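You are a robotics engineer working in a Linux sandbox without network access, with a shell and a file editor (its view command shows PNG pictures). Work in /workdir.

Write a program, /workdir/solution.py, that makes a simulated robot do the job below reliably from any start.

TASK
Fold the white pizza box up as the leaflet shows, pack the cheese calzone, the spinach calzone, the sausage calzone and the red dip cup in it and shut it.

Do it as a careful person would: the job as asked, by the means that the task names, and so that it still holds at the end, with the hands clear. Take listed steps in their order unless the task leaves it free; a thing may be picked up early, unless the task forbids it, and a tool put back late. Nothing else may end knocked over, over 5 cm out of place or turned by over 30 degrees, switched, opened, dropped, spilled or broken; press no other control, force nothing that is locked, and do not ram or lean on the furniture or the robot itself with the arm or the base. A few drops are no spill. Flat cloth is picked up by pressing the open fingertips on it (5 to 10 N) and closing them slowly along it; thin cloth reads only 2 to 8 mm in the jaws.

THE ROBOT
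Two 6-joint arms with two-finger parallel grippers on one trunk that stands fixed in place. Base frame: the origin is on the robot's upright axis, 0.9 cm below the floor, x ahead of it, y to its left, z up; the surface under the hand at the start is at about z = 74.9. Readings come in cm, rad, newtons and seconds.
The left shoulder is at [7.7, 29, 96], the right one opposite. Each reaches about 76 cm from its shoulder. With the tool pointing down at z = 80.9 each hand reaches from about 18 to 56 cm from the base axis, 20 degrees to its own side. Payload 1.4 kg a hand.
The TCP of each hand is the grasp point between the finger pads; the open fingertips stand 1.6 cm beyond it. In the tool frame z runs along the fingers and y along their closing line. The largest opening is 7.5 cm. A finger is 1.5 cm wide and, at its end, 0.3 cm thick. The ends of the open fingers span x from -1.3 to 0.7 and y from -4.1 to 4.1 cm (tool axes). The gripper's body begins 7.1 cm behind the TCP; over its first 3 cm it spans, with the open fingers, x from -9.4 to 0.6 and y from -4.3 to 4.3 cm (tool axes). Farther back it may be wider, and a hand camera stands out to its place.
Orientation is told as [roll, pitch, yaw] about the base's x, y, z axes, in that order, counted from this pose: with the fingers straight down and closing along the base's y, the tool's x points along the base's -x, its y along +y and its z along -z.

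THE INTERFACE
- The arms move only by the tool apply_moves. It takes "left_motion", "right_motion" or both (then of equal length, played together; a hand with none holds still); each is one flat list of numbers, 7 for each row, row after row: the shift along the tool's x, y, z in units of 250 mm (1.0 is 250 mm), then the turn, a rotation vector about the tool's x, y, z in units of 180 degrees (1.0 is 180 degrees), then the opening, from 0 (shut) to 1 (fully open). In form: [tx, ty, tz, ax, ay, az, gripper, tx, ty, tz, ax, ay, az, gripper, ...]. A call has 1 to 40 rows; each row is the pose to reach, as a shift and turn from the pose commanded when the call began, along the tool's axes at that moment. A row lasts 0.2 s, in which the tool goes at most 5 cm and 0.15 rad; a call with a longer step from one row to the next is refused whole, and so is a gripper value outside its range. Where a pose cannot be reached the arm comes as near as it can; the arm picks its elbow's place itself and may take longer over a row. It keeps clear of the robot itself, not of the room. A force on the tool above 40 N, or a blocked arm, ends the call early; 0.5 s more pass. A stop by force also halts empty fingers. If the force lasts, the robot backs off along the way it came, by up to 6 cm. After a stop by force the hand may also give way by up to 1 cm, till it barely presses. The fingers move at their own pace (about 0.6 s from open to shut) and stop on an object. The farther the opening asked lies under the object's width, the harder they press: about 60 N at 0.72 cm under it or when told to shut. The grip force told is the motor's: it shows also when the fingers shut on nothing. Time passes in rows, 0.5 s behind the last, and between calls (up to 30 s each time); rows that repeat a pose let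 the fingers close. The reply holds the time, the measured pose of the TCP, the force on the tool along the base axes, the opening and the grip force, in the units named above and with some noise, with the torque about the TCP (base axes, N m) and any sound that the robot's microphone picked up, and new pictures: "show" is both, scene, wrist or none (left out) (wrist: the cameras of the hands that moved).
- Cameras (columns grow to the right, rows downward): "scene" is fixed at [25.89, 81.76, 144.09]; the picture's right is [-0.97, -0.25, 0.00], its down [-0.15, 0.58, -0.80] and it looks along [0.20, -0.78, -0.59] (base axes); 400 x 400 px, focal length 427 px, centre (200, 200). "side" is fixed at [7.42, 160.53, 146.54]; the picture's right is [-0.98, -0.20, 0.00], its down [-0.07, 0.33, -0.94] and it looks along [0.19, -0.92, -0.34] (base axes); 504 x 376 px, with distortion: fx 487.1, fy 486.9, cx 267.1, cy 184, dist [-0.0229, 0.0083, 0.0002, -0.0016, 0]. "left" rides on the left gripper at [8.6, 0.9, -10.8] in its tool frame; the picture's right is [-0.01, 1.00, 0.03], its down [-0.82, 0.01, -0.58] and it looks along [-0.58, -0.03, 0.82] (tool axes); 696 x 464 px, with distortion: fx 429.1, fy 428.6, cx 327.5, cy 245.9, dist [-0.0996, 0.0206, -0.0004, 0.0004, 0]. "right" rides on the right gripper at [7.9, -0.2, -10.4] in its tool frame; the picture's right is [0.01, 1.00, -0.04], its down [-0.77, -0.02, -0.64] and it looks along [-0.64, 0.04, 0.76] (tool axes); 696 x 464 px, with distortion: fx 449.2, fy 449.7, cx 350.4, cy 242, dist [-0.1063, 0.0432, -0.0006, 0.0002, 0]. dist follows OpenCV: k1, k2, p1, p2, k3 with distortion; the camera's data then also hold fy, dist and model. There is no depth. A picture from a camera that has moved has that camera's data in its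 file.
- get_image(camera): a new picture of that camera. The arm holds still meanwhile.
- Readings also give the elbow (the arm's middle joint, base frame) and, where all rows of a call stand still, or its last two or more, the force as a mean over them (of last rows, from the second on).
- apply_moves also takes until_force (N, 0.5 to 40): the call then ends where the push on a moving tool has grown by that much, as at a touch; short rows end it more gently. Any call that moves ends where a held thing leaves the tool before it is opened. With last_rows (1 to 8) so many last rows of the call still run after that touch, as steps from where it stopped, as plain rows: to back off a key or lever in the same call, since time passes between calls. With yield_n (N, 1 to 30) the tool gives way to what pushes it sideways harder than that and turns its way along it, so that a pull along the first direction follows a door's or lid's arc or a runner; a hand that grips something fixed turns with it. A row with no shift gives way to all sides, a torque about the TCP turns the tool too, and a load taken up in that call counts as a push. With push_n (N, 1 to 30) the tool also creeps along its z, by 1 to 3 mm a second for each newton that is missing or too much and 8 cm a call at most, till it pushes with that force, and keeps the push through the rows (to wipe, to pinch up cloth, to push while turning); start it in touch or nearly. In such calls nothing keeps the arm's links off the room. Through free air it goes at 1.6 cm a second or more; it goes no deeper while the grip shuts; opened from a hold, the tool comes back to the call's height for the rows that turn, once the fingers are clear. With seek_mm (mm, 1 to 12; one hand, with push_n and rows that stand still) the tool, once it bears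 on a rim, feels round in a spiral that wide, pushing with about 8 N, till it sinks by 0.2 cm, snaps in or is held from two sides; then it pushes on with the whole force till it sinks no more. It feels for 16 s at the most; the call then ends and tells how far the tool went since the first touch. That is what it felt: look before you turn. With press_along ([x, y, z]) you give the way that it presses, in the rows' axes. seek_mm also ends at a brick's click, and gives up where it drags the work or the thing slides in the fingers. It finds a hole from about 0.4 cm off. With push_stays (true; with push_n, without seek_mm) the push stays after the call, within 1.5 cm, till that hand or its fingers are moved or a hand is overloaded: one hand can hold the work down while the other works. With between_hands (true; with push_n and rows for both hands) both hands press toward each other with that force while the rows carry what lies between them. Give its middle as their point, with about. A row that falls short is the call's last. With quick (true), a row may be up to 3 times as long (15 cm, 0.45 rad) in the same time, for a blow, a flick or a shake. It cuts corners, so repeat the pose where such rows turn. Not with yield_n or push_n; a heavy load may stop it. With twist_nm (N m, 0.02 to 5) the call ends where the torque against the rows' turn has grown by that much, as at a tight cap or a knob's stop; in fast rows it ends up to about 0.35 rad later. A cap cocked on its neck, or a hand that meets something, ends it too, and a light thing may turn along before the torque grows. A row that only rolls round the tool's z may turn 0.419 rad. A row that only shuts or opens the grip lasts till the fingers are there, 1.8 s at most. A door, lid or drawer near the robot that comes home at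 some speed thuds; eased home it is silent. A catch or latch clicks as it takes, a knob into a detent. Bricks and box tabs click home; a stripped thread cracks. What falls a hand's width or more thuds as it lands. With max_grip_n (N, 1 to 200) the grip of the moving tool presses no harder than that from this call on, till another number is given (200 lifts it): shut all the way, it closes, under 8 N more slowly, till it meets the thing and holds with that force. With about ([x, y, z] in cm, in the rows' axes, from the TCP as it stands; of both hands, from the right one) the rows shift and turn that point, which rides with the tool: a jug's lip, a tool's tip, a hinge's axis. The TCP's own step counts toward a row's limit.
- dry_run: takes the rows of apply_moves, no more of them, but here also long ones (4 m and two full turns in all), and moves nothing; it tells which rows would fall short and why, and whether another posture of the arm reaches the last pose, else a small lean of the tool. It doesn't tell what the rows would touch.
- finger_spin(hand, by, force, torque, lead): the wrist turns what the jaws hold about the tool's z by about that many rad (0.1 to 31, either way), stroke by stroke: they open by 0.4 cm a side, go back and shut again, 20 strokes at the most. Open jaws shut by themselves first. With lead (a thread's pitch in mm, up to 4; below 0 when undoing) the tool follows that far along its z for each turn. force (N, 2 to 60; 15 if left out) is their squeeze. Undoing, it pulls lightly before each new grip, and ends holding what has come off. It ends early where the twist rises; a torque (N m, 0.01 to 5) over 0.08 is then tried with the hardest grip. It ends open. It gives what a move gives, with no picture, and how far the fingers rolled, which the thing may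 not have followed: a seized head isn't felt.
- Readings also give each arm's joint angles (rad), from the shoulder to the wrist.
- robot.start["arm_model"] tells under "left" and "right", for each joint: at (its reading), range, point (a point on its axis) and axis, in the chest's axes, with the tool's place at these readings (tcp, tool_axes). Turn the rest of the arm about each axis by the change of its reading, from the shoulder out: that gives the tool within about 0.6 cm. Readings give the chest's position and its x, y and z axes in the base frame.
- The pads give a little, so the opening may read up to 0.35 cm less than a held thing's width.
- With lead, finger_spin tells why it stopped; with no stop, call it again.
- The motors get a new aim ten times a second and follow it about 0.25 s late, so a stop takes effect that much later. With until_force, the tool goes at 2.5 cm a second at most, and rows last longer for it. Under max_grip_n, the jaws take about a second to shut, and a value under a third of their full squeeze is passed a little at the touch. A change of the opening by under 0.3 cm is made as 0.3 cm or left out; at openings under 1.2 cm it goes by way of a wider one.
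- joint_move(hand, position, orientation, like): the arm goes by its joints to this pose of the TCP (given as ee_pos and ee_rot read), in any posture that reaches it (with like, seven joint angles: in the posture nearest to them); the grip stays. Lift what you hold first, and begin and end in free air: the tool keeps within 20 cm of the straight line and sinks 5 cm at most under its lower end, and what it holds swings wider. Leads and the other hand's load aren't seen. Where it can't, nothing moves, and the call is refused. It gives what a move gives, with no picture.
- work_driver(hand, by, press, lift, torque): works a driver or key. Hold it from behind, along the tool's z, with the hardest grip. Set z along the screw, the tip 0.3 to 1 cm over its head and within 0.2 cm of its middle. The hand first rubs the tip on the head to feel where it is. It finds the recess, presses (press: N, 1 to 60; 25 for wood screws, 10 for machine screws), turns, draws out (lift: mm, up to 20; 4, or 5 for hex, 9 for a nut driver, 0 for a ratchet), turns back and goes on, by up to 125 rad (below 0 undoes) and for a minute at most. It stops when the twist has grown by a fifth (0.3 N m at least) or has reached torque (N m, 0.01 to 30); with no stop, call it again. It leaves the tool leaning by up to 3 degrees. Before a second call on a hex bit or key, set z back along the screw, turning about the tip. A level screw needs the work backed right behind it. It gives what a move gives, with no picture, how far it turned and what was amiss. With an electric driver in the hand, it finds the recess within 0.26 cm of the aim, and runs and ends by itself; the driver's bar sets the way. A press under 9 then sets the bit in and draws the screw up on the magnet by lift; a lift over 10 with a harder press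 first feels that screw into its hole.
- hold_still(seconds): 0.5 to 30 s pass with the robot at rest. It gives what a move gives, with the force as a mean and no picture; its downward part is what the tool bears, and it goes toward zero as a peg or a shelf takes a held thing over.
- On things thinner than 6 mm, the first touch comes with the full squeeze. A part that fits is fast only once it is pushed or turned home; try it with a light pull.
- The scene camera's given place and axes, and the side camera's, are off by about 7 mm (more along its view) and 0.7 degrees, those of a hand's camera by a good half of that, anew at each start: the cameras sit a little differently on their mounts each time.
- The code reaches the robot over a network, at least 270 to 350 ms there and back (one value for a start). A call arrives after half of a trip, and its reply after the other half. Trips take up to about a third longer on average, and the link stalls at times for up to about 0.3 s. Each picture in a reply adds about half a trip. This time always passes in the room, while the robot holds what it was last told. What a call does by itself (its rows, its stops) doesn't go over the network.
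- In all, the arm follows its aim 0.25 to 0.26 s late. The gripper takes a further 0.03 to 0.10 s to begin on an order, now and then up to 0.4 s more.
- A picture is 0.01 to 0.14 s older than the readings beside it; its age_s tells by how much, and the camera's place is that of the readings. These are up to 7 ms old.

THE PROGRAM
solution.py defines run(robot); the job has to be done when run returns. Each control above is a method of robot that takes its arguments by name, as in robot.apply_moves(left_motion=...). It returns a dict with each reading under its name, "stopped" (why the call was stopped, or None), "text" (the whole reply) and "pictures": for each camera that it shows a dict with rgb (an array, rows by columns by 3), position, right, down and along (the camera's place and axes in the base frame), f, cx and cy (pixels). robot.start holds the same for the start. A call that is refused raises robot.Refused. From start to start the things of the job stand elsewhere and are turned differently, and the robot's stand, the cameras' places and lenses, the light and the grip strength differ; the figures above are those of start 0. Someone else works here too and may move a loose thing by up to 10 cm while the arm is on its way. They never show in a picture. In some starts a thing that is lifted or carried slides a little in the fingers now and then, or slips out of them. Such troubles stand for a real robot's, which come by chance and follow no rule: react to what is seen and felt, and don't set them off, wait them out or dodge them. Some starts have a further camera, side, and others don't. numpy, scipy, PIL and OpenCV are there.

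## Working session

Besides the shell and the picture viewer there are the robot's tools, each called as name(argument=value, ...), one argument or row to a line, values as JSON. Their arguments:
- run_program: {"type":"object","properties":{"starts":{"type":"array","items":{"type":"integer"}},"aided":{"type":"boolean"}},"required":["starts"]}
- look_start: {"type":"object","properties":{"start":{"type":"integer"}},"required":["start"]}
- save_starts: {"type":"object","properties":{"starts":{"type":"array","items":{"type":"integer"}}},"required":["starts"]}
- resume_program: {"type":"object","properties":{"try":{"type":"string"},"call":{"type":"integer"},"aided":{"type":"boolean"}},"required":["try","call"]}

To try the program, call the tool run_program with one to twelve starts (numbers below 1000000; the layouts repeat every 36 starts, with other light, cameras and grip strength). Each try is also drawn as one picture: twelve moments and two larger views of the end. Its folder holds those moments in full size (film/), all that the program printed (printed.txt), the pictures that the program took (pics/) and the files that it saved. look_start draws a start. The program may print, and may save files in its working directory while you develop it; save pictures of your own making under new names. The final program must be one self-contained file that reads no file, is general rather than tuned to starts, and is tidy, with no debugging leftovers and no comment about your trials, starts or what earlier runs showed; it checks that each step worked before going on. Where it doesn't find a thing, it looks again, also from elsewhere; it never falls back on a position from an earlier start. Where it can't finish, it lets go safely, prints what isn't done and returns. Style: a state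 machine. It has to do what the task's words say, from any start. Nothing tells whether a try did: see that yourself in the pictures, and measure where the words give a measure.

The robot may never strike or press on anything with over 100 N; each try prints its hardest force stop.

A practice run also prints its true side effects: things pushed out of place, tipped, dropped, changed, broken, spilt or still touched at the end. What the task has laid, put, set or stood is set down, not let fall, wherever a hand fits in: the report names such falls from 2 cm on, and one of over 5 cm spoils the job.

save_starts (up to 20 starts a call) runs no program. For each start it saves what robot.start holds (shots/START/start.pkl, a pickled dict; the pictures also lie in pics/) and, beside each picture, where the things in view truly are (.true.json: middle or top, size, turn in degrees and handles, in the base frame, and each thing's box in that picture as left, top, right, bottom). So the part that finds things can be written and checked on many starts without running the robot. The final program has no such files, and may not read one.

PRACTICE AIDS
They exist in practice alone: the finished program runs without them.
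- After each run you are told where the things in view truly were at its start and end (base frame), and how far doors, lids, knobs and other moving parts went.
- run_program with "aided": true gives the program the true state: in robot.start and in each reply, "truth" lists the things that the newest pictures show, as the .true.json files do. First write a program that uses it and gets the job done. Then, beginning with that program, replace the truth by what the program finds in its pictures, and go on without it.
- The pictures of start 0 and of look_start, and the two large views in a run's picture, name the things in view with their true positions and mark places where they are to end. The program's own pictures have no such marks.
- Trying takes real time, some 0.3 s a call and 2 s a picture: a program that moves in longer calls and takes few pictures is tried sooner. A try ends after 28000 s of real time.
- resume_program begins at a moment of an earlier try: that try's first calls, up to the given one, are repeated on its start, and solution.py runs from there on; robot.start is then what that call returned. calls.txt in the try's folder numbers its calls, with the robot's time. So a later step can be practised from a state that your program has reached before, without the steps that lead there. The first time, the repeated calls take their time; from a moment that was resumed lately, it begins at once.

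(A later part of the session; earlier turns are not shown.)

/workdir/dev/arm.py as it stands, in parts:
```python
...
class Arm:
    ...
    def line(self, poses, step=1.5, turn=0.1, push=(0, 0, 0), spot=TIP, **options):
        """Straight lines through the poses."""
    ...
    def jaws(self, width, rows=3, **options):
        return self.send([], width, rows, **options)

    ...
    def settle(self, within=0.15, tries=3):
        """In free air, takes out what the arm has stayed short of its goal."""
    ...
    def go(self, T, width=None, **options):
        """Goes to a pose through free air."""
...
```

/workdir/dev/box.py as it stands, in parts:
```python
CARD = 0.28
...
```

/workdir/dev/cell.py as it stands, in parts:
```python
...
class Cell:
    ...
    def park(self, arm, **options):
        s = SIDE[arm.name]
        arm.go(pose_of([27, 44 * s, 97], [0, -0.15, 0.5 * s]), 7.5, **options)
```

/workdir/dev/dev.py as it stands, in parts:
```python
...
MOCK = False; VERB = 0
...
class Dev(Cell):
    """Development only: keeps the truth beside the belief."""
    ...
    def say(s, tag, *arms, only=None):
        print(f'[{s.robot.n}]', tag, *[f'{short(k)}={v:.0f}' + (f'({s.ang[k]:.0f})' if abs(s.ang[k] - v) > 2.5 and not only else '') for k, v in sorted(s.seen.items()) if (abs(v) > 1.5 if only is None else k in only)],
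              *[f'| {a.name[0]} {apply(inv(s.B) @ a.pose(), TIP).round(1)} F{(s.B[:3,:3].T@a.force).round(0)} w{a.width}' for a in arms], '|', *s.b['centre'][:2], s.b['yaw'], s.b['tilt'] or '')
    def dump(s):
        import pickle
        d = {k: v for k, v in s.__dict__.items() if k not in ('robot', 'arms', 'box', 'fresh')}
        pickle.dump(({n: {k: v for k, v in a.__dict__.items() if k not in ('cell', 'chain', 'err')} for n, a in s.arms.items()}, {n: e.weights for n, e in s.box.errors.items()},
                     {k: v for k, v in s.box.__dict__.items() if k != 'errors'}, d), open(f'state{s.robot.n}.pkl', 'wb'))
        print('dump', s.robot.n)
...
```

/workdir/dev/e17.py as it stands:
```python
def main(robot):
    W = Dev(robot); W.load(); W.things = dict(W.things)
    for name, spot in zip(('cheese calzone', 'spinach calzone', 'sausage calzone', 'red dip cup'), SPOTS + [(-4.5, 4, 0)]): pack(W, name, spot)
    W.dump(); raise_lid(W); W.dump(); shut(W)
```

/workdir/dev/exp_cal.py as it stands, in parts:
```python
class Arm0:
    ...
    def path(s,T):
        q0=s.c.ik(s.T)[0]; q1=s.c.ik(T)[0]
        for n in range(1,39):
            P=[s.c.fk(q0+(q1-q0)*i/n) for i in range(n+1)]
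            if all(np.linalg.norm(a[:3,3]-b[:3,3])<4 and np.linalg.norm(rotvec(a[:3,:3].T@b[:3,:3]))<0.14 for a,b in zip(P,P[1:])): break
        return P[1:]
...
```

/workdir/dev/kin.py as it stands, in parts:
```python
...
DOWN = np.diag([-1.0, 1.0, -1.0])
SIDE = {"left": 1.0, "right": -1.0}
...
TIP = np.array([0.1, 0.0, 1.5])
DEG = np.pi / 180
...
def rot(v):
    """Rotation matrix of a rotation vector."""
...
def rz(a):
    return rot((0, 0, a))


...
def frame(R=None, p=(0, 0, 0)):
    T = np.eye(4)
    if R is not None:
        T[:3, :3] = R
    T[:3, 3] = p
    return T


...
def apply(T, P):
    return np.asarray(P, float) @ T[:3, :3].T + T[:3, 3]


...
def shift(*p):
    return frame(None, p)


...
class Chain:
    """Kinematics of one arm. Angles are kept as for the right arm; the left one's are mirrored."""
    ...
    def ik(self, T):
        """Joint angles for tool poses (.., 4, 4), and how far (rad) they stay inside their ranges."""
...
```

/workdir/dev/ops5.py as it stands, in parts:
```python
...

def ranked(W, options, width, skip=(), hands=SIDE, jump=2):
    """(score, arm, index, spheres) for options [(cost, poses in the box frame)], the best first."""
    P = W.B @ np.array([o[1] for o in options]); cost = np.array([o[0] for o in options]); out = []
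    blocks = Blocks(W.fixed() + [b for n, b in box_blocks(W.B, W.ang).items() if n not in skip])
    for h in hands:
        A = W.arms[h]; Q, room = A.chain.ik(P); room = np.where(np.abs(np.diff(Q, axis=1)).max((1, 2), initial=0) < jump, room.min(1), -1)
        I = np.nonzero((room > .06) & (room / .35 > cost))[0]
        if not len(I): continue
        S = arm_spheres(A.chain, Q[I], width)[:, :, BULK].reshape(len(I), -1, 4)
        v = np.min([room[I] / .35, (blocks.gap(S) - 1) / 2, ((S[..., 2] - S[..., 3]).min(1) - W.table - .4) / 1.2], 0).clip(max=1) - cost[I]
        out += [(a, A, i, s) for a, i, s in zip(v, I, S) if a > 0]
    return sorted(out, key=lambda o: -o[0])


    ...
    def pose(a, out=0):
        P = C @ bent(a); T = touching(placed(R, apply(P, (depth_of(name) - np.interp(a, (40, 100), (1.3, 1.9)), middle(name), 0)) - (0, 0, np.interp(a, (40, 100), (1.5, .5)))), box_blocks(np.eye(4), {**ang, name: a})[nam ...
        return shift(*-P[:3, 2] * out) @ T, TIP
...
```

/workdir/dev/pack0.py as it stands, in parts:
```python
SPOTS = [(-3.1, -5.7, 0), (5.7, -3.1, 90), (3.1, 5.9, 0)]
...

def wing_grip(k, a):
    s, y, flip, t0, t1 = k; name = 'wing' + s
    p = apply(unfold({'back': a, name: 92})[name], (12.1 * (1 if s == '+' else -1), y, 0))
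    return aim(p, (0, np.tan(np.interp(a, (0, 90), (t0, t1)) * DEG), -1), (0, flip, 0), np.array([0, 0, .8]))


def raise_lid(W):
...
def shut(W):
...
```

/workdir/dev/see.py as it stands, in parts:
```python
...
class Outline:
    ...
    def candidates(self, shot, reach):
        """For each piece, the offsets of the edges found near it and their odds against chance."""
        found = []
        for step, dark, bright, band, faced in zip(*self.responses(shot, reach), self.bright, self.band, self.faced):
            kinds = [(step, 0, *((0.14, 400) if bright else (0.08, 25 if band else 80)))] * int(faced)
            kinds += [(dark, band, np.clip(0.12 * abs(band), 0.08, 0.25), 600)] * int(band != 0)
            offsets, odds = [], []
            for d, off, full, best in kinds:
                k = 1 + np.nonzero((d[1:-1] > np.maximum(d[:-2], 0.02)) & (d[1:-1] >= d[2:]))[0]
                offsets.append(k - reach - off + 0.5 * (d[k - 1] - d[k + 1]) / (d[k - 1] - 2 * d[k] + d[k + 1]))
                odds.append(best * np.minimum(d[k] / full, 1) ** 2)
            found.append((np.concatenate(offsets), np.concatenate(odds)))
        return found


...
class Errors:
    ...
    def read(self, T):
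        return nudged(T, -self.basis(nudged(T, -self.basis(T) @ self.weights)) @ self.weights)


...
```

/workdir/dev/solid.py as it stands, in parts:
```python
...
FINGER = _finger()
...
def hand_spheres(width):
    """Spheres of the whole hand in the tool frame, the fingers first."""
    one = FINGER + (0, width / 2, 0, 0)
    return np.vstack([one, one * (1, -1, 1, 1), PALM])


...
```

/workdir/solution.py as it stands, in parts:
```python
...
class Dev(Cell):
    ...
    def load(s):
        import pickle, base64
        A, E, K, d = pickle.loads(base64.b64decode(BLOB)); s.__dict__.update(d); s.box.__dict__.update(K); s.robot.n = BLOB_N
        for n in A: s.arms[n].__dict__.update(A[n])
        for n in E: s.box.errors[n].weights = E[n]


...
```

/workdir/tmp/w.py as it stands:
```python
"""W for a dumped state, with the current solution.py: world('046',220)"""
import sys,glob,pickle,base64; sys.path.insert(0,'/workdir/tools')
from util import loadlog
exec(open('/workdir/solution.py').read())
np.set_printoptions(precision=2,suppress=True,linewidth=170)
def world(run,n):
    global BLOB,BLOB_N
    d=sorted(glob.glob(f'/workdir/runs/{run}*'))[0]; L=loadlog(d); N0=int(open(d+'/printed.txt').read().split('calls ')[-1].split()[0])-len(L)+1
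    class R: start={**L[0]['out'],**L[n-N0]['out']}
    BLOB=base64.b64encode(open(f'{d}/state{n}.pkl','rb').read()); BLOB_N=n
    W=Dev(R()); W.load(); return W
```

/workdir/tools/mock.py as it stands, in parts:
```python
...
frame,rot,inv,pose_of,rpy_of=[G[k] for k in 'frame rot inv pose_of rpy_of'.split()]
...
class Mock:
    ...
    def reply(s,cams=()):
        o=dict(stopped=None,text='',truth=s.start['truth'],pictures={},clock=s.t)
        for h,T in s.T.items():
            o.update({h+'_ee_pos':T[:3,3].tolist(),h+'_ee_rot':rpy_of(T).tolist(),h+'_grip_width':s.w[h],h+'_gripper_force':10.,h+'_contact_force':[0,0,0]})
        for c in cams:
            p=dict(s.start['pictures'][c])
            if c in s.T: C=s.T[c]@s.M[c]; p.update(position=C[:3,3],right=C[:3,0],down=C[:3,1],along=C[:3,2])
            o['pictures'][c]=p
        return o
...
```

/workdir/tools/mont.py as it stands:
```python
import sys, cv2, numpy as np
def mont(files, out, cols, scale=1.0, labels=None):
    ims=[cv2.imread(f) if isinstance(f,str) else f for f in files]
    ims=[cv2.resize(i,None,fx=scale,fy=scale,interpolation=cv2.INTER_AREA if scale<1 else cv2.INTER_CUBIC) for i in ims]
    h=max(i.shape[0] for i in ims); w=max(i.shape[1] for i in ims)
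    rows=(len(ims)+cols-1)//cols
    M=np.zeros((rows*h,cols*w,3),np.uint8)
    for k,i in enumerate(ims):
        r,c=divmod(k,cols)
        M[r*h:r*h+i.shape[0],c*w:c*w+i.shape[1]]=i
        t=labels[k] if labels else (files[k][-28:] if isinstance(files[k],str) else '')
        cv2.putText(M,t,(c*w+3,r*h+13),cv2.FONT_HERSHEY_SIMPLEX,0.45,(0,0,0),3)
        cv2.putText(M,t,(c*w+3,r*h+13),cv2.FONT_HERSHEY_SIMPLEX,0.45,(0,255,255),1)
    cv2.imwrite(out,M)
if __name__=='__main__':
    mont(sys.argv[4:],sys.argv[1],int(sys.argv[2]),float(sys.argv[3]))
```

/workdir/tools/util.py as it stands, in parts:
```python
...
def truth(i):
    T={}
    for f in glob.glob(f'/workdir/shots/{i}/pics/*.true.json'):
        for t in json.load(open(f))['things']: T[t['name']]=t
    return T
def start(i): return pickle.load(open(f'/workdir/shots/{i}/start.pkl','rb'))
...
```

View /workdir/runs/057_start18/film/11_933s.png

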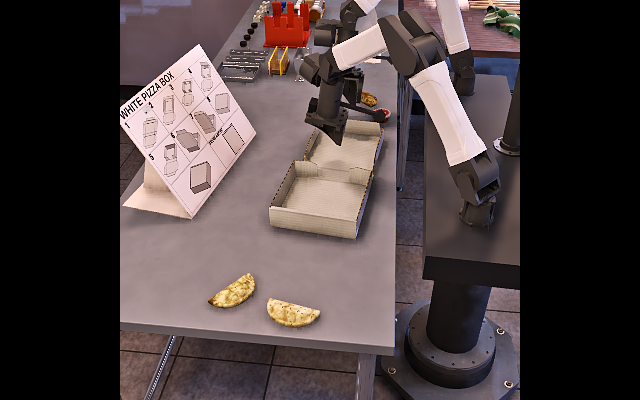

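```bash
cd /workdir && grep -n -i "drag" dev/*.py | cut -c1-200 | head; grep -l -i "drag" runs/*/printed.txt; for f in $(grep -l -i "drag" runs/*/printed.txt); do echo $f; grep -i drag $f | cut -c1-220 | head -8; done
```

```text
dev/ops2.py:92:def drag(W, goal):
dev/ops2.py:100:    lift_off(A); W.say('dragged')
dev/ops3.py:84:def drag(W, goal):
dev/ops3.py:92:    lift_off(A); W.say('dragged')
runs/030_start17/printed.txt
runs/030_start17/printed.txt
[15] dragged 39.7 7.2 75.1 -166.0 0 |
```

```bash
cd /workdir && cat > tmp/d2.py <<'E'
import sys; sys.path.insert(0,'/workdir/tools')
from util import *
for m in 'kin cam box solid'.split(): exec(open(f'/workdir/dev/{m}.py').read())
o=start(0); ch={h:Chain(h,o['arm_model'][h]) for h in SIDE}
import itertools
keys=list(itertools.product((0,180),(0,-12,12,-24,24,-36,36),range(-45,41,5),(0,-5,5,-10,10),(0,-1.5,1.5,-3,3)))
G=[];C=[];K=[]
H=hand_spheres(7.5)
for k in keys:
    f,d,t,s,u=k
    R=rz((f+d)*DEG)@rot(X*s*DEG)@rot(Y*t*DEG)@DOWN
    P=H[:,:3]@R.T; low=P[:,2]-H[:,3]; n=2*len(FINGER)
    tip=low[:n][H[:n,2]>0].min()
    if low[H[:,2]<-2.5].min()<tip+.4: continue
    T=frame(R,(u,0,0)-R@np.array([0,0,.9])); T[2,3]=.3-tip
    G.append(T); C.append(abs(d)*.012+abs(t)*.004+abs(s)*.03+abs(u)*.1); K.append(k)
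G=np.array(G);C=np.array(C)
out=[]
for i in range(36):
    T=truth(i); z=T['white pizza box']['centre'][2]-.14
    for n,t in T.items():
        if 'calzone' in n or 'dip' in n:
            I=frame(rz(t['yaw']*DEG),(*t['centre'][:2],z)); best=(9,None,None)
            for h in SIDE:
                q,room=ch[h].ik(np.array([I@G,shift(0,0,3)@I@G])); ok=room.min(0)>.06
                if ok.any():
                    j=np.where(ok,C,9).argmin(); best=min(best,(round(C[j],2),h[0],K[j]))
            v=min((np.array(t['centre'][:2])-(6,30*s) for s in (1,-1)),key=np.linalg.norm)
            out.append((round(np.linalg.norm(v)),i,n[:4],round(abs((t['yaw']-np.degrees(np.arctan2(v[1],v[0]))+90)%180-90)),best))
for r in sorted(out,key=lambda r:-r[0])[:62]: print(*r[:4],*r[4],end=' ; ')
print(len(out))
E
python3 tmp/d2.py
```

```text
70 3 spin 3 0.48 l (0, 0, -45, 0, -3) ; 70 30 spin 85 9 None None ; 70 32 chee 89 9 None None ; 69 4 spin 39 0.91 r (180, -36, -45, 0, 3) ; 69 10 saus 84 9 None None ; 69 27 chee 42 0.91 l (180, -36, -45, 0, 3) ; 68 26 saus 5 0.33 r (0, 0, -45, 0, -1.5) ; 66 2 red  56 0.61 r (0, 36, -45, 0, 0) ; 66 20 chee 9 0.18 l (180, 0, -45, 0, 0) ; 66 21 chee 69 0.91 l (180, -36, -45, -10, 0) ; 66 33 chee 63 0.76 l (0, 36, -45, 0, -1.5) ; 66 35 spin 59 0.61 l (180, 36, -45, 0, 0) ; 64 12 saus 24 0.18 l (180, 0, -45, 0, 0) ; 64 23 saus 84 0.91 l (180, -36, -45, -10, 0) ; 63 1 spin 45 0.3 l (0, -12, -40, 0, 0) ; 62 2 saus 20 0.14 r (180, 0, -35, 0, 0) ; 62 19 spin 88 0.76 l (180, 36, -45, 5, 0) ; 61 13 spin 20 0.14 r (0, 0, -35, 0, 0) ; 61 19 red  57 0.29 r (180, 0, 35, 0, -1.5) ; 61 29 spin 23 0.14 l (0, 0, -35, 0, 0) ; 60 17 saus 52 0.18 r (0, 0, -45, 0, 0) ; 60 19 saus 55 0.18 r (0, 0, -45, 0, 0) ; 60 25 saus 87 0.56 r (0, 24, 30, -5, 0) ; 60 28 chee 87 0.61 r (0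, -36, -45, 0, 0) ; 60 31 spin 86 0.54 r (0, 24, 25, -5, 0) ; 60 31 red  48 0.16 r (180, 0, -40, 0, 0) ; 59 23 chee 48 0.14 r (180, 0, -35, 0, 0) ; 58 34 spin 80 0.37 l (180, -12, 20, 5, 0) ; 57 0 chee 10 0.1 l (0, 0, -25, 0, 0) ; 57 8 saus 34 0.1 l (0, 0, -25, 0, 0) ; 56 0 spin 27 0.08 r (180, 0, -20, 0, 0) ; 56 2 spin 38 0.1 l (0, 0, -25, 0, 0) ; 56 20 red  67 0.08 r (180, 0, 20, 0, 0) ; 55 14 saus 70 0.04 r (0, 0, 10, 0, 0) ; 55 33 spin 38 0.08 l (180, 0, -20, 0, 0) ; 54 1 chee 27 0.06 r (0, 0, -15, 0, 0) ; 54 3 chee 0 0.06 r (180, 0, -15, 0, 0) ; 54 20 spin 35 0.06 r (180, 0, -15, 0, 0) ; 54 21 red  60 0.02 r (0, 0, 5, 0, 0) ; 54 22 saus 68 0.02 l (0, 0, 5, 0, 0) ; 54 24 saus 84 0.15 r (180, 0, 0, -5, 0) ; 54 25 spin 9 0.06 l (180, 0, -15, 0, 0) ; 54 30 red  28 0.08 r (0, 0, -20, 0, 0) ; 53 10 red  35 0.06 r (180, 0, -15, 0, 0) ; 53 13 saus 75 0.02 l (180, 0, 5, 0, 0) ; 53 29 saus 13 0.06 r (0, 0, -15, 0, 0) ; 52 4 chee 68 0.0 l (0, 0, 0, 0, 0) ; 52 6 spin 65 0.0 r (0, 0, 0, 0, 0) ; 52 7 saus 54 0.04 r (0, 0, -10, 0, 0) ; 52 7 red  51 0.04 r (0, 0, -10, 0, 0) ; 52 11 chee 47 0.04 r (0, 0, -10, 0, 0) ; 51 6 saus 63 0.0 l (180, 0, 0, 0, 0) ; 51 18 spin 34 0.04 l (0, 0, -10, 0, 0) ; 50 24 chee 0 0.02 l (180, 0, -5, 0, 0) ; 50 27 spin 79 0.0 r (0, 0, 0, 0, 0) ; 50 35 red  78 0.0 r (0, 0, 0, 0, 0) ; 49 15 chee 72 0.0 l (0, 0, 0, 0, 0) ; 49 34 chee 75 0.0 r (0, 0, 0, 0, 0) ; 48 7 spin 76 0.0 l (0, 0, 0, 0, 0) ; 48 11 spin 68 0.0 l (0, 0, 0, 0, 0) ; 48 14 red  47 0.0 r (180, 0, 0, 0, 0) ; 48 16 chee 49 0.0 l (0, 0, 0, 0, 0) ; 144
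```

```bash
cd /workdir && sed -n 92,101p dev/ops2.py; cut -c1-200 runs/030*/printed.txt | head -8; tail -75 runs/030*/solution.py | grep -n -A14 "def main"; python3 - <<'E'
import sys; sys.path.insert(0,'/workdir/tools')
from util import *
T=truth(17); print(T['white pizza box']); print(T['cheese calzone']); print(T['red dip cup'])
E
```

```text
def drag(W, goal):
    G = inv(W.B) @ goal; opts = []
    for p, s in itertools.product(((0, 0), (0, 8), (0, 16), (5, 5), (0, -6)), range(0, 360, 45)):
        T = placed(rz(s * DEG) @ DOWN, np.r_[p, CARD / 2]); opts.append((0, [shift(0, 0, 4) @ T, T, G @ T]))
    v, A, i, _ = next(ranked(W, opts, 7.5)); away(W, A.other); T = opts[i][1][1]
    press(A, W.B @ T, 10, 7.5); A.line(goal @ inv(W.B) @ A.pose(), step=1, turn=.05, push=(0, 0, -10))
    for _ in range(2):
        A.line(goal @ inv(W.B) @ W.B @ inv(W.B) @ W.B @ A.chain.fk(A.goal) if 0 else goal @ inv(W.B) @ A.err.true(A.chain.fk(A.goal)), step=1, turn=.05, push=(0, 0, -10))
    lift_off(A); W.say('dragged')

[15] dragged 39.7 7.2 75.1 -166.0 0 |
  File "solution.py", line 932, in main
    if pinch(W, name) or MOCK: break
  File "solution.py", line 837, in pinch
    A.line(H @ shift(0, 0, 2.5) @ T, width=w); A.settle(); W.look(A); H = W.B @ C
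  File "solution.py", line 595, in settle
    self.send(self.aims([self.goal], self.load[:3] * keep))
  File "solution.py", line 566, in send
24:def main(robot):
25-    W = Cell(robot)
26-    W.things['leaflet']=(frame(rz(.15),[78,8,75]),(-12,-22,0),(12,22,27))
27-    calibrate(W)
28-    drag(W, frame(rz(180 * DEG), [39, 6, W.B[2, 3]]))
29-    for name in ('side+', 'side-'):
30-        for _ in range(3):
31-            if pinch(W, name) or MOCK: break
32-        if MOCK: W.ang[name] = 20
33-        sweep(W, name, 145)
34-        if MOCK: W.ang[name] = 80
35-    W.dump()
36-    for name in ('front ear+', 'front ear-', 'back ear+', 'back ear-'):
37-        ear(W, name, 148)
38-        if MOCK: W.ang[name] = 85
{'name': 'white pizza box', 'centre': [43.9, 6.2, 75.1], 'size': [20.3, 21.3, 0.3], 'yaw': -168.0, 'tilt': 0, 'foot_top_z': [74.9, 75.2], 'box': [32, -19, 378, 249]}
{'name': 'cheese calzone', 'centre': [25.9, 32.6, 76.0], 'size': [10.8, 5.3, 2.1], 'yaw': -116.0, 'tilt': 0, 'foot_top_z': [74.9, 77.0]}
{'name': 'red dip cup', 'centre': [38.4, -35.6, 76.2], 'size': [5.6, 5.6, 2.6], 'yaw': -74.0, 'tilt': 0, 'foot_top_z': [74.9, 77.5]}
```

```bash
cd /workdir && grep -n -A9 "^def drag" runs/030*/solution.py | cut -c1-220; python3 - <<'E'
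import pickle,glob
L=pickle.load(open(glob.glob('/workdir/runs/030*')[0]+'/log.pkl','rb'))
for e in L[8:17]:
    o=e['out']; b=[t for t in o.get('truth',[]) if t['name']=='white pizza box']
    h=[k[:-7] for k in e['kw'] if 'motion' in k]
    if h: h=h[0]; print(e['n'],h,o[h+'_ee_pos'],o[h+'_ee_rot'],o[h+'_contact_force'],b and (b[0]['centre'],b[0]['yaw']),o['stopped'])
E
```

```text
804:def drag(W, goal):
805-    G = inv(W.B) @ goal; opts = []
806-    for p, s in itertools.product(((0, 0), (0, 8), (0, 16), (5, 5), (0, -6)), range(0, 360, 45)):
807-        T = placed(rz(s * DEG) @ DOWN, np.r_[p, CARD / 2]); opts.append((0, [shift(0, 0, 4) @ T, T, G @ T]))
808-    v, A, i, _ = ranked(W, opts, 7.5)[0]; away(W, A.other); T = opts[i][1][1]
809-    press(A, W.B @ T, 10, 7.5); A.line(goal @ inv(W.B) @ A.pose(), step=1, turn=.05, push=(0, 0, -10))
810-    for _ in range(2):
811-        A.line(goal @ inv(W.B) @ A.err.true(A.chain.fk(A.goal)), step=1, turn=.05, push=(0, 0, -10))
812-    lift_off(A); W.say('dragged')
813-
8 right [27.11, -43.88, 97.11] [0.027, -0.155, -0.522] [2.7, -1.7, 1.7] ([43.9, 6.2, 75.1], -168.0) None
9 left [44.0, 7.16, 79.48] [-0.066, -0.014, -2.105] [-5.0, 3.8, 1.1] ([43.9, 6.2, 75.1], -168.0) None
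10 left [43.88, 7.25, 76.85] [-0.065, -0.012, -2.105] [-0.9, 0.2, 4.7] ([43.9, 6.2, 75.1], -168.0) None
11 left [43.82, 7.25, 76.75] [-0.066, -0.009, -2.107] [0.4, -2.0, 14.5] ([43.9, 6.2, 75.1], -168.0) None
12 left [40.96, 6.89, 76.87] [-0.005, 0.026, -2.325] [6.7, -2.3, 6.6] ([42.1, 6.5, 75.1], -167.0) None
13 left [37.72, 6.98, 76.78] [-0.016, 0.028, -2.548] [5.6, -2.9, 6.3] ([39.8, 7.1, 75.1], -166.0) None
14 left [36.71, 6.63, 76.67] [-0.023, 0.021, -2.794] [4.7, -3.8, 6.6] ([39.7, 7.2, 75.1], -166.0) None
15 left [36.72, 6.77, 81.5] [-0.026, 0.023, -2.798] [-0.4, -0.2, -2.4] ([39.7, 7.2, 75.1], -166.0) None
16 left [29.12, 8.66, 81.98] [0.038, 0.036, -1.301] [4.1, -4.3, -0.9] ([39.7, 7.2, 75.1], -166.0) None
```

```bash
cd /workdir && python3 - <<'E'
s=open('dev/pack0.py').read()
i=s.index('def wing_grip')
new='''SPOTS = [(-2.9, -5.4, 0), (5.6, -2.9, 90), (2.9, 5.7, 0), (-5.6, 2.9, 90)]


def _grasps():
    out, H = [], hand_spheres(7.5)
    for f, d, t, s, u in itertools.product((0, 180), (0, -12, 12, -24, 24), range(-45, 41, 5), (0, -5, 5), (0, -1.5, 1.5)):
        R = rz((f + d) * DEG) @ rot(X * s * DEG) @ rot(Y * t * DEG) @ DOWN
        low = H[:, :3] @ R[2] - H[:, 3]; tip = low[H[:, 2] > 0].min()
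        if low[H[:, 2] < -2.5].min() > tip + .4:
            T = frame(R, (u, 0, 0) - R @ (0, 0, .9)); T[2, 3] = .3 - tip
            out.append((abs(d) * .012 + abs(t) * .004 + abs(s) * .03 + abs(u) * .1, T, (f, d, t, s, u)))
    return out


GRASPS = _grasps()


def pack(W, name, spots):
    T = W.things.pop(name)[0].copy(); T[2, 3] = W.table; I = inv(W.B) @ T; cup = 'cup' in name
    G = [(c, frame(rz(a * DEG)) @ T, k) for c, T, k in GRASPS for a in (range(0, 180, 30) if cup else [0]) if not cup or k[1] == k[4] == 0]
    picks = ranked(W, [(c, [I @ T, shift(0, 0, 8) @ I @ T]) for c, T, _ in G], 7.5)[:40]
    keys = [(v, i, s, a) for v, A, i, _ in picks if A is picks[0][1] for s in spots for a in range(0, 360, 45 if cup else 180)]
    opts = [((1 - v) / 2, [shift(*s[:2], CARD / 2 + z) @ frame(rz((s[2] + a) * DEG)) @ G[i][1] for z in (8, 0)]) for v, i, s, a in keys]
    v, A, i, _ = ranked(W, opts, 6.5, (), [picks[0][1].name])[0]; T = G[keys[i][1]][1]; P = [W.B @ p for p in [I @ T, shift(0, 0, 8) @ I @ T] + opts[i][1]]; W.park(A.other); spots.remove(keys[i][2])
    A.go(P[1], 7.5, show='wrist'); A.line(shift(0, 0, 3) @ P[0]); A.settle(.3); A.line(P[0], step=.8); A.settle(.25)
    A.jaws(0, 8, max_grip_n=4, show='wrist'); log = f'w{A.width} g{A.squeeze} z{apply(A.pose(), TIP)[2] - W.table:.1f}'
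    A.line(P[1], step=1); A.go(P[2], show='wrist'); A.settle(.4); log += f' w{A.width}'
    A.line(P[3], step=.8); A.settle(.3); A.jaws(min(7.5, A.width + 1.3), max_grip_n=200); A.line(P[2], show='wrist')
    W.say(f'pack {name} {A.name[0]} {G[keys[i][1]][2]} {keys[i][2:]} {v:.1f} {log} {apply(inv(W.B), W.tthings[name][0][:3, 3]).round(1)}', only=[])


'''
open('dev/pack0.py','w').write(new+s[i:])
open('dev/e17.py','w').write('''def main(robot):
    W = Dev(robot); W.load(); W.things = dict(W.things); spots = list(SPOTS)
    for name in ('sausage calzone', 'red dip cup', 'cheese calzone', 'spinach calzone'): pack(W, name, spots)
    W.dump(); raise_lid(W); W.dump(); shut(W)
''')
E
./mk kin cam box solid see arm cell dev blob ops5 tries pack0 e17; python3 tools/mock.py 057:402
```

```text
[412] pack sausage calzone r (180, 12, -10, 0, 0) ((2.9, 5.7, 0), 0) 0.1 w0.0 g10.0 z0.3 w0.0 [-0.5 59.3  0.5] | 40.5 16.3 175.0 
Traceback (most recent call last):
  File "solution.py", line 1465, in run
    main(r)
  File "solution.py", line 1433, in main
    for name in ('sausage calzone', 'red dip cup', 'cheese calzone', 'spinach calzone'): pack(W, name, spots)
  File "solution.py", line 1387, in pack
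    v, A, i, _ = ranked(W, opts, 6.5, (), [picks[0][1].name])[0]; T = G[keys[i][1]][1]; P = [W.B @ p for p in [I @ T, shift(0, 0, 8) @ I @ T] + opts[i][1]]; W.park(A.other); spots.remove(keys[i][2])
IndexError: list index out of range
calls 412 cpu 0.4
```

```bash
cd /workdir && python3 - <<'E'
s=open('dev/pack0.py').read()
s=s.replace("T = W.things.pop(name)[0].copy(); T[2, 3]","W.things.pop(name, 0); T = W.tthings[name][0].copy(); T[2, 3]")
s=s.replace("T[2, 3] = W.table; I","T[2, 3] = W.table + CARD * relayed; I").replace("def pack(W, name, spots):","def pack(W, name, spots, relayed=False):")
s=s.replace("    W.say(f'pack {name}","    if MOCK: W.tthings[name] = (P[3] @ inv(T), *W.tthings[name][1:])\n    W.say(f'pack {name}")
open('dev/pack0.py','w').write(s)
open('dev/e17.py','w').write('''def main(robot):
    W = Dev(robot); W.load(); W.things = dict(W.things); spots = list(SPOTS)
    for name in ('red dip cup', 'sausage calzone', 'cheese calzone', 'spinach calzone'):
        try: pack(W, name, spots)
        except IndexError: pack(W, name, [(0, y, a) for y in (22, 26) for a in (0, 45, 90, 135)]); pack(W, name, spots, True)
    W.dump(); raise_lid(W); W.dump(); shut(W)
''')
E
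./mk kin cam box solid see arm cell dev blob ops5 tries pack0 e17; python3 tools/mock.py 057:402
```

```text
[412] pack red dip cup r (180, 0, -15, 0, 0) ((2.9, 5.7, 0), 315) 0.7 w0.0 g10.0 z0.4 w0.0 [2.9 5.7 0.1] | 40.5 16.3 175.0 
[422] pack sausage calzone r (180, 0, 0, 0, 0) ((0, 26, 90), 0) 1.0 w0.0 g10.0 z0.2 w0.0 [ 0.  26.   0.1] | 40.5 16.3 175.0 
During handling of the above exception, another exception occurred:
Traceback (most recent call last):
  File "solution.py", line 1468, in run
    main(r)
  File "solution.py", line 1436, in main
    except IndexError: pack(W, name, [(0, y, a) for y in (22, 26) for a in (0, 45, 90, 135)]); pack(W, name, spots, True)
  File "solution.py", line 1387, in pack
    v, A, i, _ = ranked(W, opts, 6.5, (), [picks[0][1].name])[0]; T = G[keys[i][1]][1]; P = [W.B @ p for p in [I @ T, shift(0, 0, 8) @ I @ T] + opts[i][1]]; W.park(A.other); spots.remove(keys[i][2])
IndexError: list index out of range
calls 422 cpu 0.9
```

```bash
cd /workdir && python3 - <<'E'
s=open('dev/pack0.py').read()
a=s.index("    picks = ranked("); b=s.index("    A.go(P[1], 7.5")
s=s[:a]+'''    found = []
    for h in SIDE:
        picks = ranked(W, [(c, [I @ T, shift(0, 0, 8) @ I @ T]) for c, T, _ in G], 7.5, (), [h])[:40]
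        keys = [(v, i, s, a) for v, A, i, _ in picks for s in spots for a in range(0, 360, 45 if cup else 180)]
        opts = [((1 - v) / 2, [shift(*s[:2], CARD / 2 + z) @ frame(rz((s[2] + a) * DEG)) @ G[i][1] for z in (8, 0)]) for v, i, s, a in keys]
        if opts: found += [(r, keys, opts) for r in ranked(W, opts, 6.5, (), [h])[:1]]
    (v, A, i, _), keys, opts = sorted(found, key=lambda f: -f[0][0])[0]; T = G[keys[i][1]][1]; P = [W.B @ p for p in [I @ T, shift(0, 0, 8) @ I @ T] + opts[i][1]]; W.park(A.other); spots.remove(keys[i][2])
'''+s[b:]
open('dev/pack0.py','w').write(s)
E
./mk kin cam box solid see arm cell dev blob ops5 tries pack0 e17; python3 tools/mock.py 057:402
```

```text
[412] pack red dip cup r (180, 0, -15, 0, 0) ((2.9, 5.7, 0), 315) 0.7 w0.0 g10.0 z0.4 w0.0 [2.9 5.7 0.1] | 40.5 16.3 175.0 
[422] pack sausage calzone r (180, 0, 0, 0, 0) ((0, 26, 90), 0) 1.0 w0.0 g10.0 z0.2 w0.0 [ 0.  26.   0.1] | 40.5 16.3 175.0 
During handling of the above exception, another exception occurred:
Traceback (most recent call last):
  File "solution.py", line 1471, in run
    main(r)
  File "solution.py", line 1439, in main
    except IndexError: pack(W, name, [(0, y, a) for y in (22, 26) for a in (0, 45, 90, 135)]); pack(W, name, spots, True)
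  File "solution.py", line 1390, in pack
    (v, A, i, _), keys, opts = sorted(found, key=lambda f: -f[0][0])[0]; T = G[keys[i][1]][1]; P = [W.B @ p for p in [I @ T, shift(0, 0, 8) @ I @ T] + opts[i][1]]; W.park(A.other); spots.remove(keys[i][2])
IndexError: list index out of range
calls 422 cpu 1.0
```

```bash
cd /workdir && cat > tmp/d1.py <<'E'
exec(open('/workdir/tmp/w.py').read())
W=world('057',402); print(W.arms['left'].chain.low,W.arms['left'].chain.high)
for y in (20,22,26):
  for a in (0,45,90,135):
    I=shift(0,y,.14)@frame(rz(a*DEG))
    print(y,a,[[(round(float(r[0]),1),GRASPS[r[2]][2]) for r in ranked(W,[(c,[I@T,shift(0,0,8)@I@T]) for c,T,_ in GRASPS],7.5,(),[h])[:1]] for h in SIDE])
E
python3 tmp/d1.py
```

```text
[-3.02 -1.54  0.03 -1.54 -1.54 -2.06] [2.58 2.06 3.05 1.54 1.54 2.06]
20 0 [[(1.0, (180, 0, -5, 0, 0))], [(1.0, (180, 0, -5, 0, 0))]]
20 45 [[(1.0, (0, 0, -10, 0, 0))], [(0.9, (180, 0, -15, 0, 0))]]
20 90 [[(1.0, (0, 0, -5, 0, 0))], [(0.9, (180, 0, -15, 0, 0))]]
20 135 [[(0.9, (0, 0, -15, 0, 0))], [(1.0, (180, 0, -10, 0, 0))]]
22 0 [[(1.0, (180, 0, -10, 0, 0))], [(1.0, (180, 0, -5, 0, 0))]]
22 45 [[(0.9, (180, 0, -10, 0, 0))], [(0.9, (180, 0, -15, 0, 0))]]
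22 90 [[(1.0, (0, 0, -10, 0, 0))], [(1.0, (180, 0, -5, 0, 0))]]
22 135 [[(0.9, (0, 0, -15, 0, 0))], [(1.0, (180, 0, -10, 0, 0))]]
26 0 [[(0.9, (180, 0, -15, 0, 0))], [(1.0, (180, 0, -5, 0, 0))]]
26 45 [[(0.8, (180, 0, -5, -5, 0))], [(0.9, (180, 0, -15, 0, 0))]]
26 90 [[(0.9, (0, 0, -15, 0, 0))], [(1.0, (180, 0, 0, 0, 0))]]
26 135 [[(0.9, (0, 0, -15, 0, 0))], [(1.0, (180, 0, -10, 0, 0))]]
```

```bash
cd /workdir && sed -i 's/def ranked(W, options, width, skip=(), hands=SIDE, jump=2)/def ranked(W, options, width, skip=(), hands=SIDE, jump=2, margin=1)/; s/(blocks.gap(S) - 1) \/ 2/(blocks.gap(S) - margin) \/ 2/' dev/ops5.py && sed -i 's/^SPOTS.*/SPOTS = [(-3.1, -5.0, 0), (5.1, -3.1, 90), (3.1, 5.5, 180), (-5.1, 3.3, 270)]/; s/ranked(W, opts, 6.5, (), \[h\])/ranked(W, opts, 6, (), [h], margin=-1)/; s/opts = \[((1 - v) \/ 2,/opts = [((1 - v) \/ 2 + .2 * (a == 180),/; s/A.width + 1.3/A.width + 1.0/' dev/pack0.py; ./mk kin cam box solid see arm cell dev blob ops5 tries pack0 e17; python3 tools/mock.py 057:402
```

```text
[412] pack red dip cup r (0, 0, -15, 0, 0) ((3.1, 5.5, 180), 270) 1.0 w0.0 g10.0 z0.4 w0.0 [3.1 5.5 0.1] | 40.5 16.3 175.0 
[422] pack sausage calzone r (180, 0, -30, 0, 0) ((5.1, -3.1, 90), 0) 0.6 w0.0 g10.0 z0.5 w0.0 [ 5.1 -3.1  0.1] | 40.5 16.3 175.0 
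[432] pack cheese calzone l (0, 0, 0, 5, 0) ((-5.1, 3.3, 270), 180) 0.7 w0.0 g10.0 z0.6 w0.0 [-5.1  3.3  0.1] | 40.5 16.3 175.0 
[442] pack spinach calzone l (0, 0, -20, 5, 0) ((-3.1, -5.0, 0), 180) 0.7 w0.0 g10.0 z0.7 w0.0 [-3.1 -5.   0.1] | 40.5 16.3 175.0 
dump 442
[451] raise l ('+', 26, -1, 0, 45) 0.8 w0.0 g10.0 -0.0,0.0 -0.0,0.0 -0.0,0.0 back=-0 be+=81 be-=81 flap=85 lid=0 wing+=91 wing-=96 | 40.5 16.3 175.0 
dump 451
[464] shut r (30, -1, 0, 13) 0.8  60:-0,0,85,91,96,81 90:-0,0,85,91,96,81 120:-0,0,85,91,96,81 140:-0,0,85,91,96,81 155:-0,0,85,91,96,81 165:-0,0,85,91,96,81 170:-0,0,85,91,96,81 175:-0,0,85,91,96,81 180:-0,0,85,91,96,81 183:-0,0,85,91,96,81 | r [-0.4 -2.3  5.2] F[0. 0. 0.] w0.0 | 40.5 16.3 175.0 
[468] end be+=81 be-=81 flap=85(75) inner=94 side+=89 side-=89 wing+=91 wing-=96 | 40.5 16.3 175.0 
calls 468 cpu 1.4
```

resume_program(
  try="057_start18",
  call=402,
  aided=true,
)

```text
start 18: the program ran to its end; ended at 1117 s after 70 calls; force stops 1, the hardest at 42 N; side effects: none; picture: runs/058_start18/film.png
truly, at the start (base frame, cm): white pizza box middle [39.9, 17.2, 74.6], turned 179.0 degrees; cheese calzone middle [41.4, 52.7, 75.5], turned -9.0 degrees; white pizza box inside top [39.9, 17.0, 74.7], turned 179.0 degrees; spinach calzone middle [53.3, 48.8, 75.5], turned 56.0 degrees; sausage calzone middle [35.0, -42.9, 75.5], turned 136.0 degrees; red dip cup middle [29.2, -29.8, 75.7], turned 164.0 degrees; white pizza box right front ear middle [27.4, 30.8, 74.6], turned to -0.0 degrees (shut 90.0, open 0.0); white pizza box right side middle [27.1, 17.5, 74.6], turned to 0.0 degrees (shut 90.0, open 0.0); white pizza box front wall middle [40.2, 30.5, 74.6], turned to -0.0 degrees (shut 90.0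, open 0.0); white pizza box wall top middle [40.3, 33.5, 74.6], turned to -0.0 degrees (shut 90.0, open 0.0); white pizza box inner wall middle [40.4, 36.4, 74.6], turned to 0.0 degrees (shut 90.0, open 0.0); white pizza box lid flap middle [39.0, -21.3, 74.6], turned to 0.0 degrees (shut 90.0, open 0.0); white pizza box right back ear middle [26.8, 4.3, 74.6], turned to 0.0 degrees (shut 90.0, open 0.0); white pizza box left front ear middle [53.0, 30.1, 74.6], turned to -0.0 degrees (shut 90.0, open 0.0); white pizza box back wall middle [39.6, 3.9, 74.6], turned to -0.0 degrees (shut 90.0, open 0.0); white pizza box left side middle [52.7, 16.9, 74.6], turned to 0.0 degrees (shut 90.0, open 0.0)
truly, at the end (base frame, cm): white pizza box middle [40.1, 19.8, 74.6], turned 176.0 degrees; cheese calzone middle [45.8, 17.4, 75.7], turned -93.0 degrees; spinach calzone middle [43.9, 25.9, 75.8], turned -5.0 degrees; sausage calzone middle [35.6, 21.7, 75.8], turned -95.0 degrees; red dip cup middle [39.1, 20.9, 76.8], turned 122.0 degrees; white pizza box lid flap middle [37.3, -16.6, 76.8], turned to 84.8 degrees (shut 90.0, open 0.0); white pizza box lid middle [38.1, -6.3, 74.6], turned to -0.8 degrees (shut 90.0, open 0.0); white pizza box left lid wing middle [47.5, -7.4, 76.7], turned to 95.8 degrees (shut 90.0, open 0.0); white pizza box right lid wing middle [28.4, -5.9, 76.7], turned to 90.6 degrees (shut 90.0, open 0.0); white pizza box wall top middle [40.9, 30.1, 79.9], turned to 85.1 degrees (shut 90.0, open 0.0); white pizza box front wall middle [40.9, 30.4, 77.2], turned to 89.5 degrees (shut 90.0, open 0.0); white pizza box inner wall middle [40.9, 29.7, 77.3], turned to 94.1 degrees (shut 90.0, open 0.0); white pizza box back wall middle [39.1,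 6.5, 74.6], turned to 0.7 degrees (shut 90.0, open 0.0); white pizza box right side middle [29.9, 20.6, 77.2], turned to 89.0 degrees (shut 90.0, open 0.0); white pizza box left front ear middle [48.2, 29.5, 77.3], turned to 89.6 degrees (shut 90.0, open 0.0); white pizza box left back ear middle [46.5, 8.4, 77.3], turned to 80.6 degrees (shut 90.0, open 0.0)
truly, parts that move: white pizza box right front ear turns from 90 (shut) to 0 (open) degrees: -0 at the start, -0 to 89.6 on the way, 89.6 at the end; white pizza box right side turns from 90 (shut) to 0 (open) degrees: 0 at the start, 0 to 89.1 on the way, 89 at the end; white pizza box front wall turns from 90 (shut) to 0 (open) degrees: -0 at the start, -0 to 89.5 on the way, 89.5 at the end; white pizza box wall top turns from 90 (shut) to 0 (open) degrees: -0 at the start, -0 to 85.2 on the way, 85.1 at the end; white pizza box inner wall turns from 90 (shut) to 0 (open) degrees: 0 at the start, 0 to 94.1 on the way, 94.1 at the end; white pizza box lid flap turns from 90 (shut) to 0 (open) degrees: 0 at the start, 0 to 154.5 on the way, 84.8 at the end; white pizza box right back ear turns from 90 (shut) to 0 (open) degrees: 0 at the start, 0 to 81.1 on the way, 80.7 at the end; white pizza box left front ear turns from 90 (shut) to 0 (open) degrees: -0 at the start, -0 to 89.6 on the way, 89.6 at the end
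[417] pack red dip cup r (0, 0, -15, 0, 0) ((3.1, 5.5, 180), 270) 1.0 w2.58 g8.2 z0.3 w2.58 [2.2 5.1 2.1] | 40.4 16.3 175.0 
[433] pack sausage calzone r (180, 0, -30, 0, 0) ((5.1, -3.1, 90), 0) 0.6 w4.74 g4.4 z0.6 w4.71 [ 3.6 -1.6  0.8] | 40.4 16.3 175.0 
[445] pack cheese calzone l (0, 0, 0, 5, 0) ((-5.1, 3.3, 270), 180) 0.7 w4.55 g4.7 z0.6 w4.55 [-6.9  1.9  0.8] | 40.4 16.3 175.0 
[459] pack spinach calzone l (0, 0, -20, 5, 0) ((-3.1, -5.0, 0), 180) 0.7 w4.69 g4.0 z0.6 w4.69 [-4.4 -5.5  1.2] | 40.6 16.0 175.0 
dump 459
  look 469 left 12 0.54 [-0.05  0.44  0.11]
[469] raise l ('+', 26, -1, 0, 45) 0.8 w0.28 g8.5 6.0,3.4 17.2,14.4 6.7,-0.5 back=1 be+=81 be-=81 flap=85 lid=-1 wing+=91 wing-=96 | 40.1 19.8 176.0 
dump 469
  look 471 right 12 0.44 [-0.13 -0.15 -0.05]
  File "solution.py", line 1440, in main
    W.dump(); raise_lid(W); W.dump(); shut(W)
  File "solution.py", line 1428, in shut
    A.go(W.B @ opts[i][1][0], 0, show='wrist'); W.study(); A.line([W.B @ lid_pose(k, a0, o)[0] for o in (4, 0)])
  File "solution.py", line 826, in line
    return self.send(self.aims(Q, push, spot), **options)
  File "solution.py", line 811, in send
    raise Fault(f"{self.name} arm: " + (reply["stopped"] or reply["text"].split("out of reach")[1][:150]))
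<run_path>.Fault: right arm: stopped in row 8 (right hand): the force on the tool passed its limit at 42 N (the readings are from after the stop); the commanded pose is now the measured one
calls 472 cpu 2.3
```

```bash
cd /workdir && ls runs/058*/pics | tr '\n' ' ' | sed 's/[0-9]*_[a-z]*\.\(true\.\)\?json//g'; python3 tools/mont.py tmp/a.png 4 0.55 $(ls runs/058*/pics/*.png | tail -20 | head -20)
```

```text
 463_right.png  469_right.png  471_right.png  476_right.png  478_right.png  486_right.png  488_right.png  493_right.png  495_left.png  499_left.png  501_left.png  506_left.png  508_left.png  511_left.png  513_left.png  520_left.png  522_left.png  531_left.png  531_scene.png  533_right.png 
```

View /workdir/tmp/a.png

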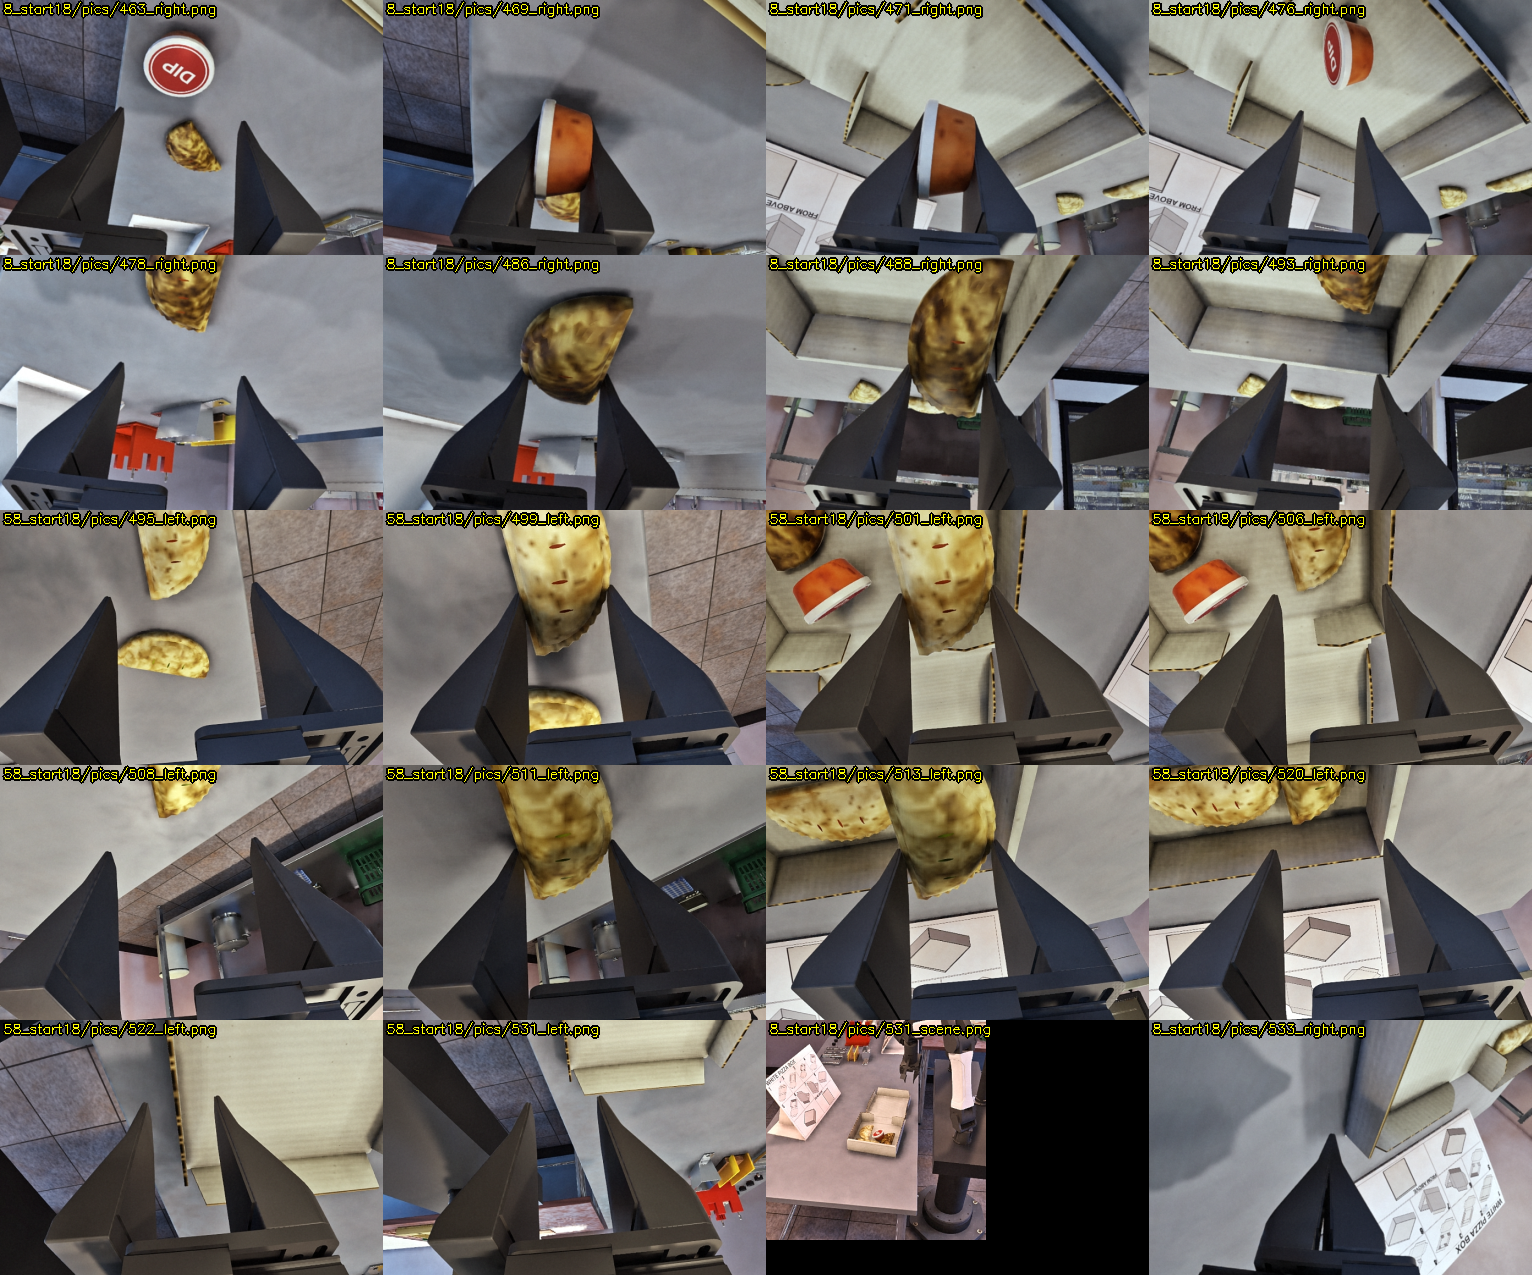

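```bash
cd /workdir && cat > tools/lg.py <<'E'
"""python3 tools/lg.py RUN a b [thing or part ...]"""
import pickle,glob,sys,numpy as np
d=glob.glob(f'/workdir/runs/{sys.argv[1]}*')[0]; L=pickle.load(open(d+'/log.pkl','rb'))
for e in L[1:]:
    if not int(sys.argv[2])<=e['n']<=int(sys.argv[3]): continue
    o=e['out']; T={t['name'].replace('white pizza box ',''):t for t in o.get('truth',[])}
    def f(n):
        t=T.get(n) or next((v for k,v in T.items() if n in k),None)
        return '-' if not t else t['now'] if 'now' in t else f"{t['centre']}/{t['yaw']:.0f}/{t.get('tilt')}"
    for h in [k[:-7] for k in e['kw'] if 'motion' in k]:
        print(e['n'],h[0],len(e['kw'][h+'_motion'])//7,np.round(o[h+'_ee_pos'],1),np.round(o[h+'_contact_force']),o[h+'_grip_width'],*map(f,sys.argv[4:]),(o['stopped'] or '')[:50])
E
python3 tools/lg.py 058 404 411 cup; python3 tools/lg.py 058 464 469 "white pizza box" "back wall" lid
```

```text
404 r 14 [ 30.  -29.6  84.1] [4. 1. 1.] 7.5 [29.2, -29.8, 75.7]/164/0 
405 r 5 [ 30.2 -29.5  79. ] [-0.  1.  3.] 7.5 [29.2, -29.8, 75.7]/164/0 
406 r 2 [ 30.3 -29.6  79.2] [ 1.  1. -3.] 7.5 [29.2, -29.8, 75.7]/164/0 
407 r 2 [ 30.5 -29.7  79.6] [ 0.  1. -3.] 7.5 [29.2, -29.8, 75.7]/164/0 
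408 r 5 [ 30.4 -29.6  76.8] [0. 0. 3.] 7.5 [28.6, -30.0, 76.8]/133/71 
409 r 2 [ 30.5 -29.7  76.6] [0. 0. 3.] 7.5 [28.8, -30.0, 76.8]/132/71 
410 r 8 [ 30.5 -29.7  76.4] [-1.  1.  2.] 2.58 [30.3, -29.5, 77.2]/105/90 
411 r 10 [ 30.2 -29.8  84.6] [-1.  1. -3.] 2.58 [30.1, -29.6, 85.2]/105/90 
464 l 6 [ 27.3 -10.3  78.2] [ 0. -1.  0.] 0.28 [40.7, 16.0, 74.6]/175/0 0.0 -0.0 
465 l 10 [27.7 -4.3 89.1] [ 2. -5.  0.] 0.28 [41.0, 18.8, 77.1]/174/14 6.0 3.4 
466 l 10 [29.2  8.1 92.1] [ 5. -3. -0.] 0.28 [42.2, 27.1, 76.9]/172/12 17.2 14.4 
467 l 10 [27.5 -3.8 88.2] [-3.  4. -2.] 0.28 [40.1, 20.2, 77.0]/176/13 6.7 -0.5 
468 l 3 [27.6 -4.  88.6] [-2.  5. -1.] 3.47 [40.1, 19.8, 74.6]/176/0 0.7 -0.8 
469 l 5 [27.7 -1.7 94.5] [-0. -1. -3.] 3.47 [40.1, 19.8, 74.6]/176/0 0.7 -0.8 
```

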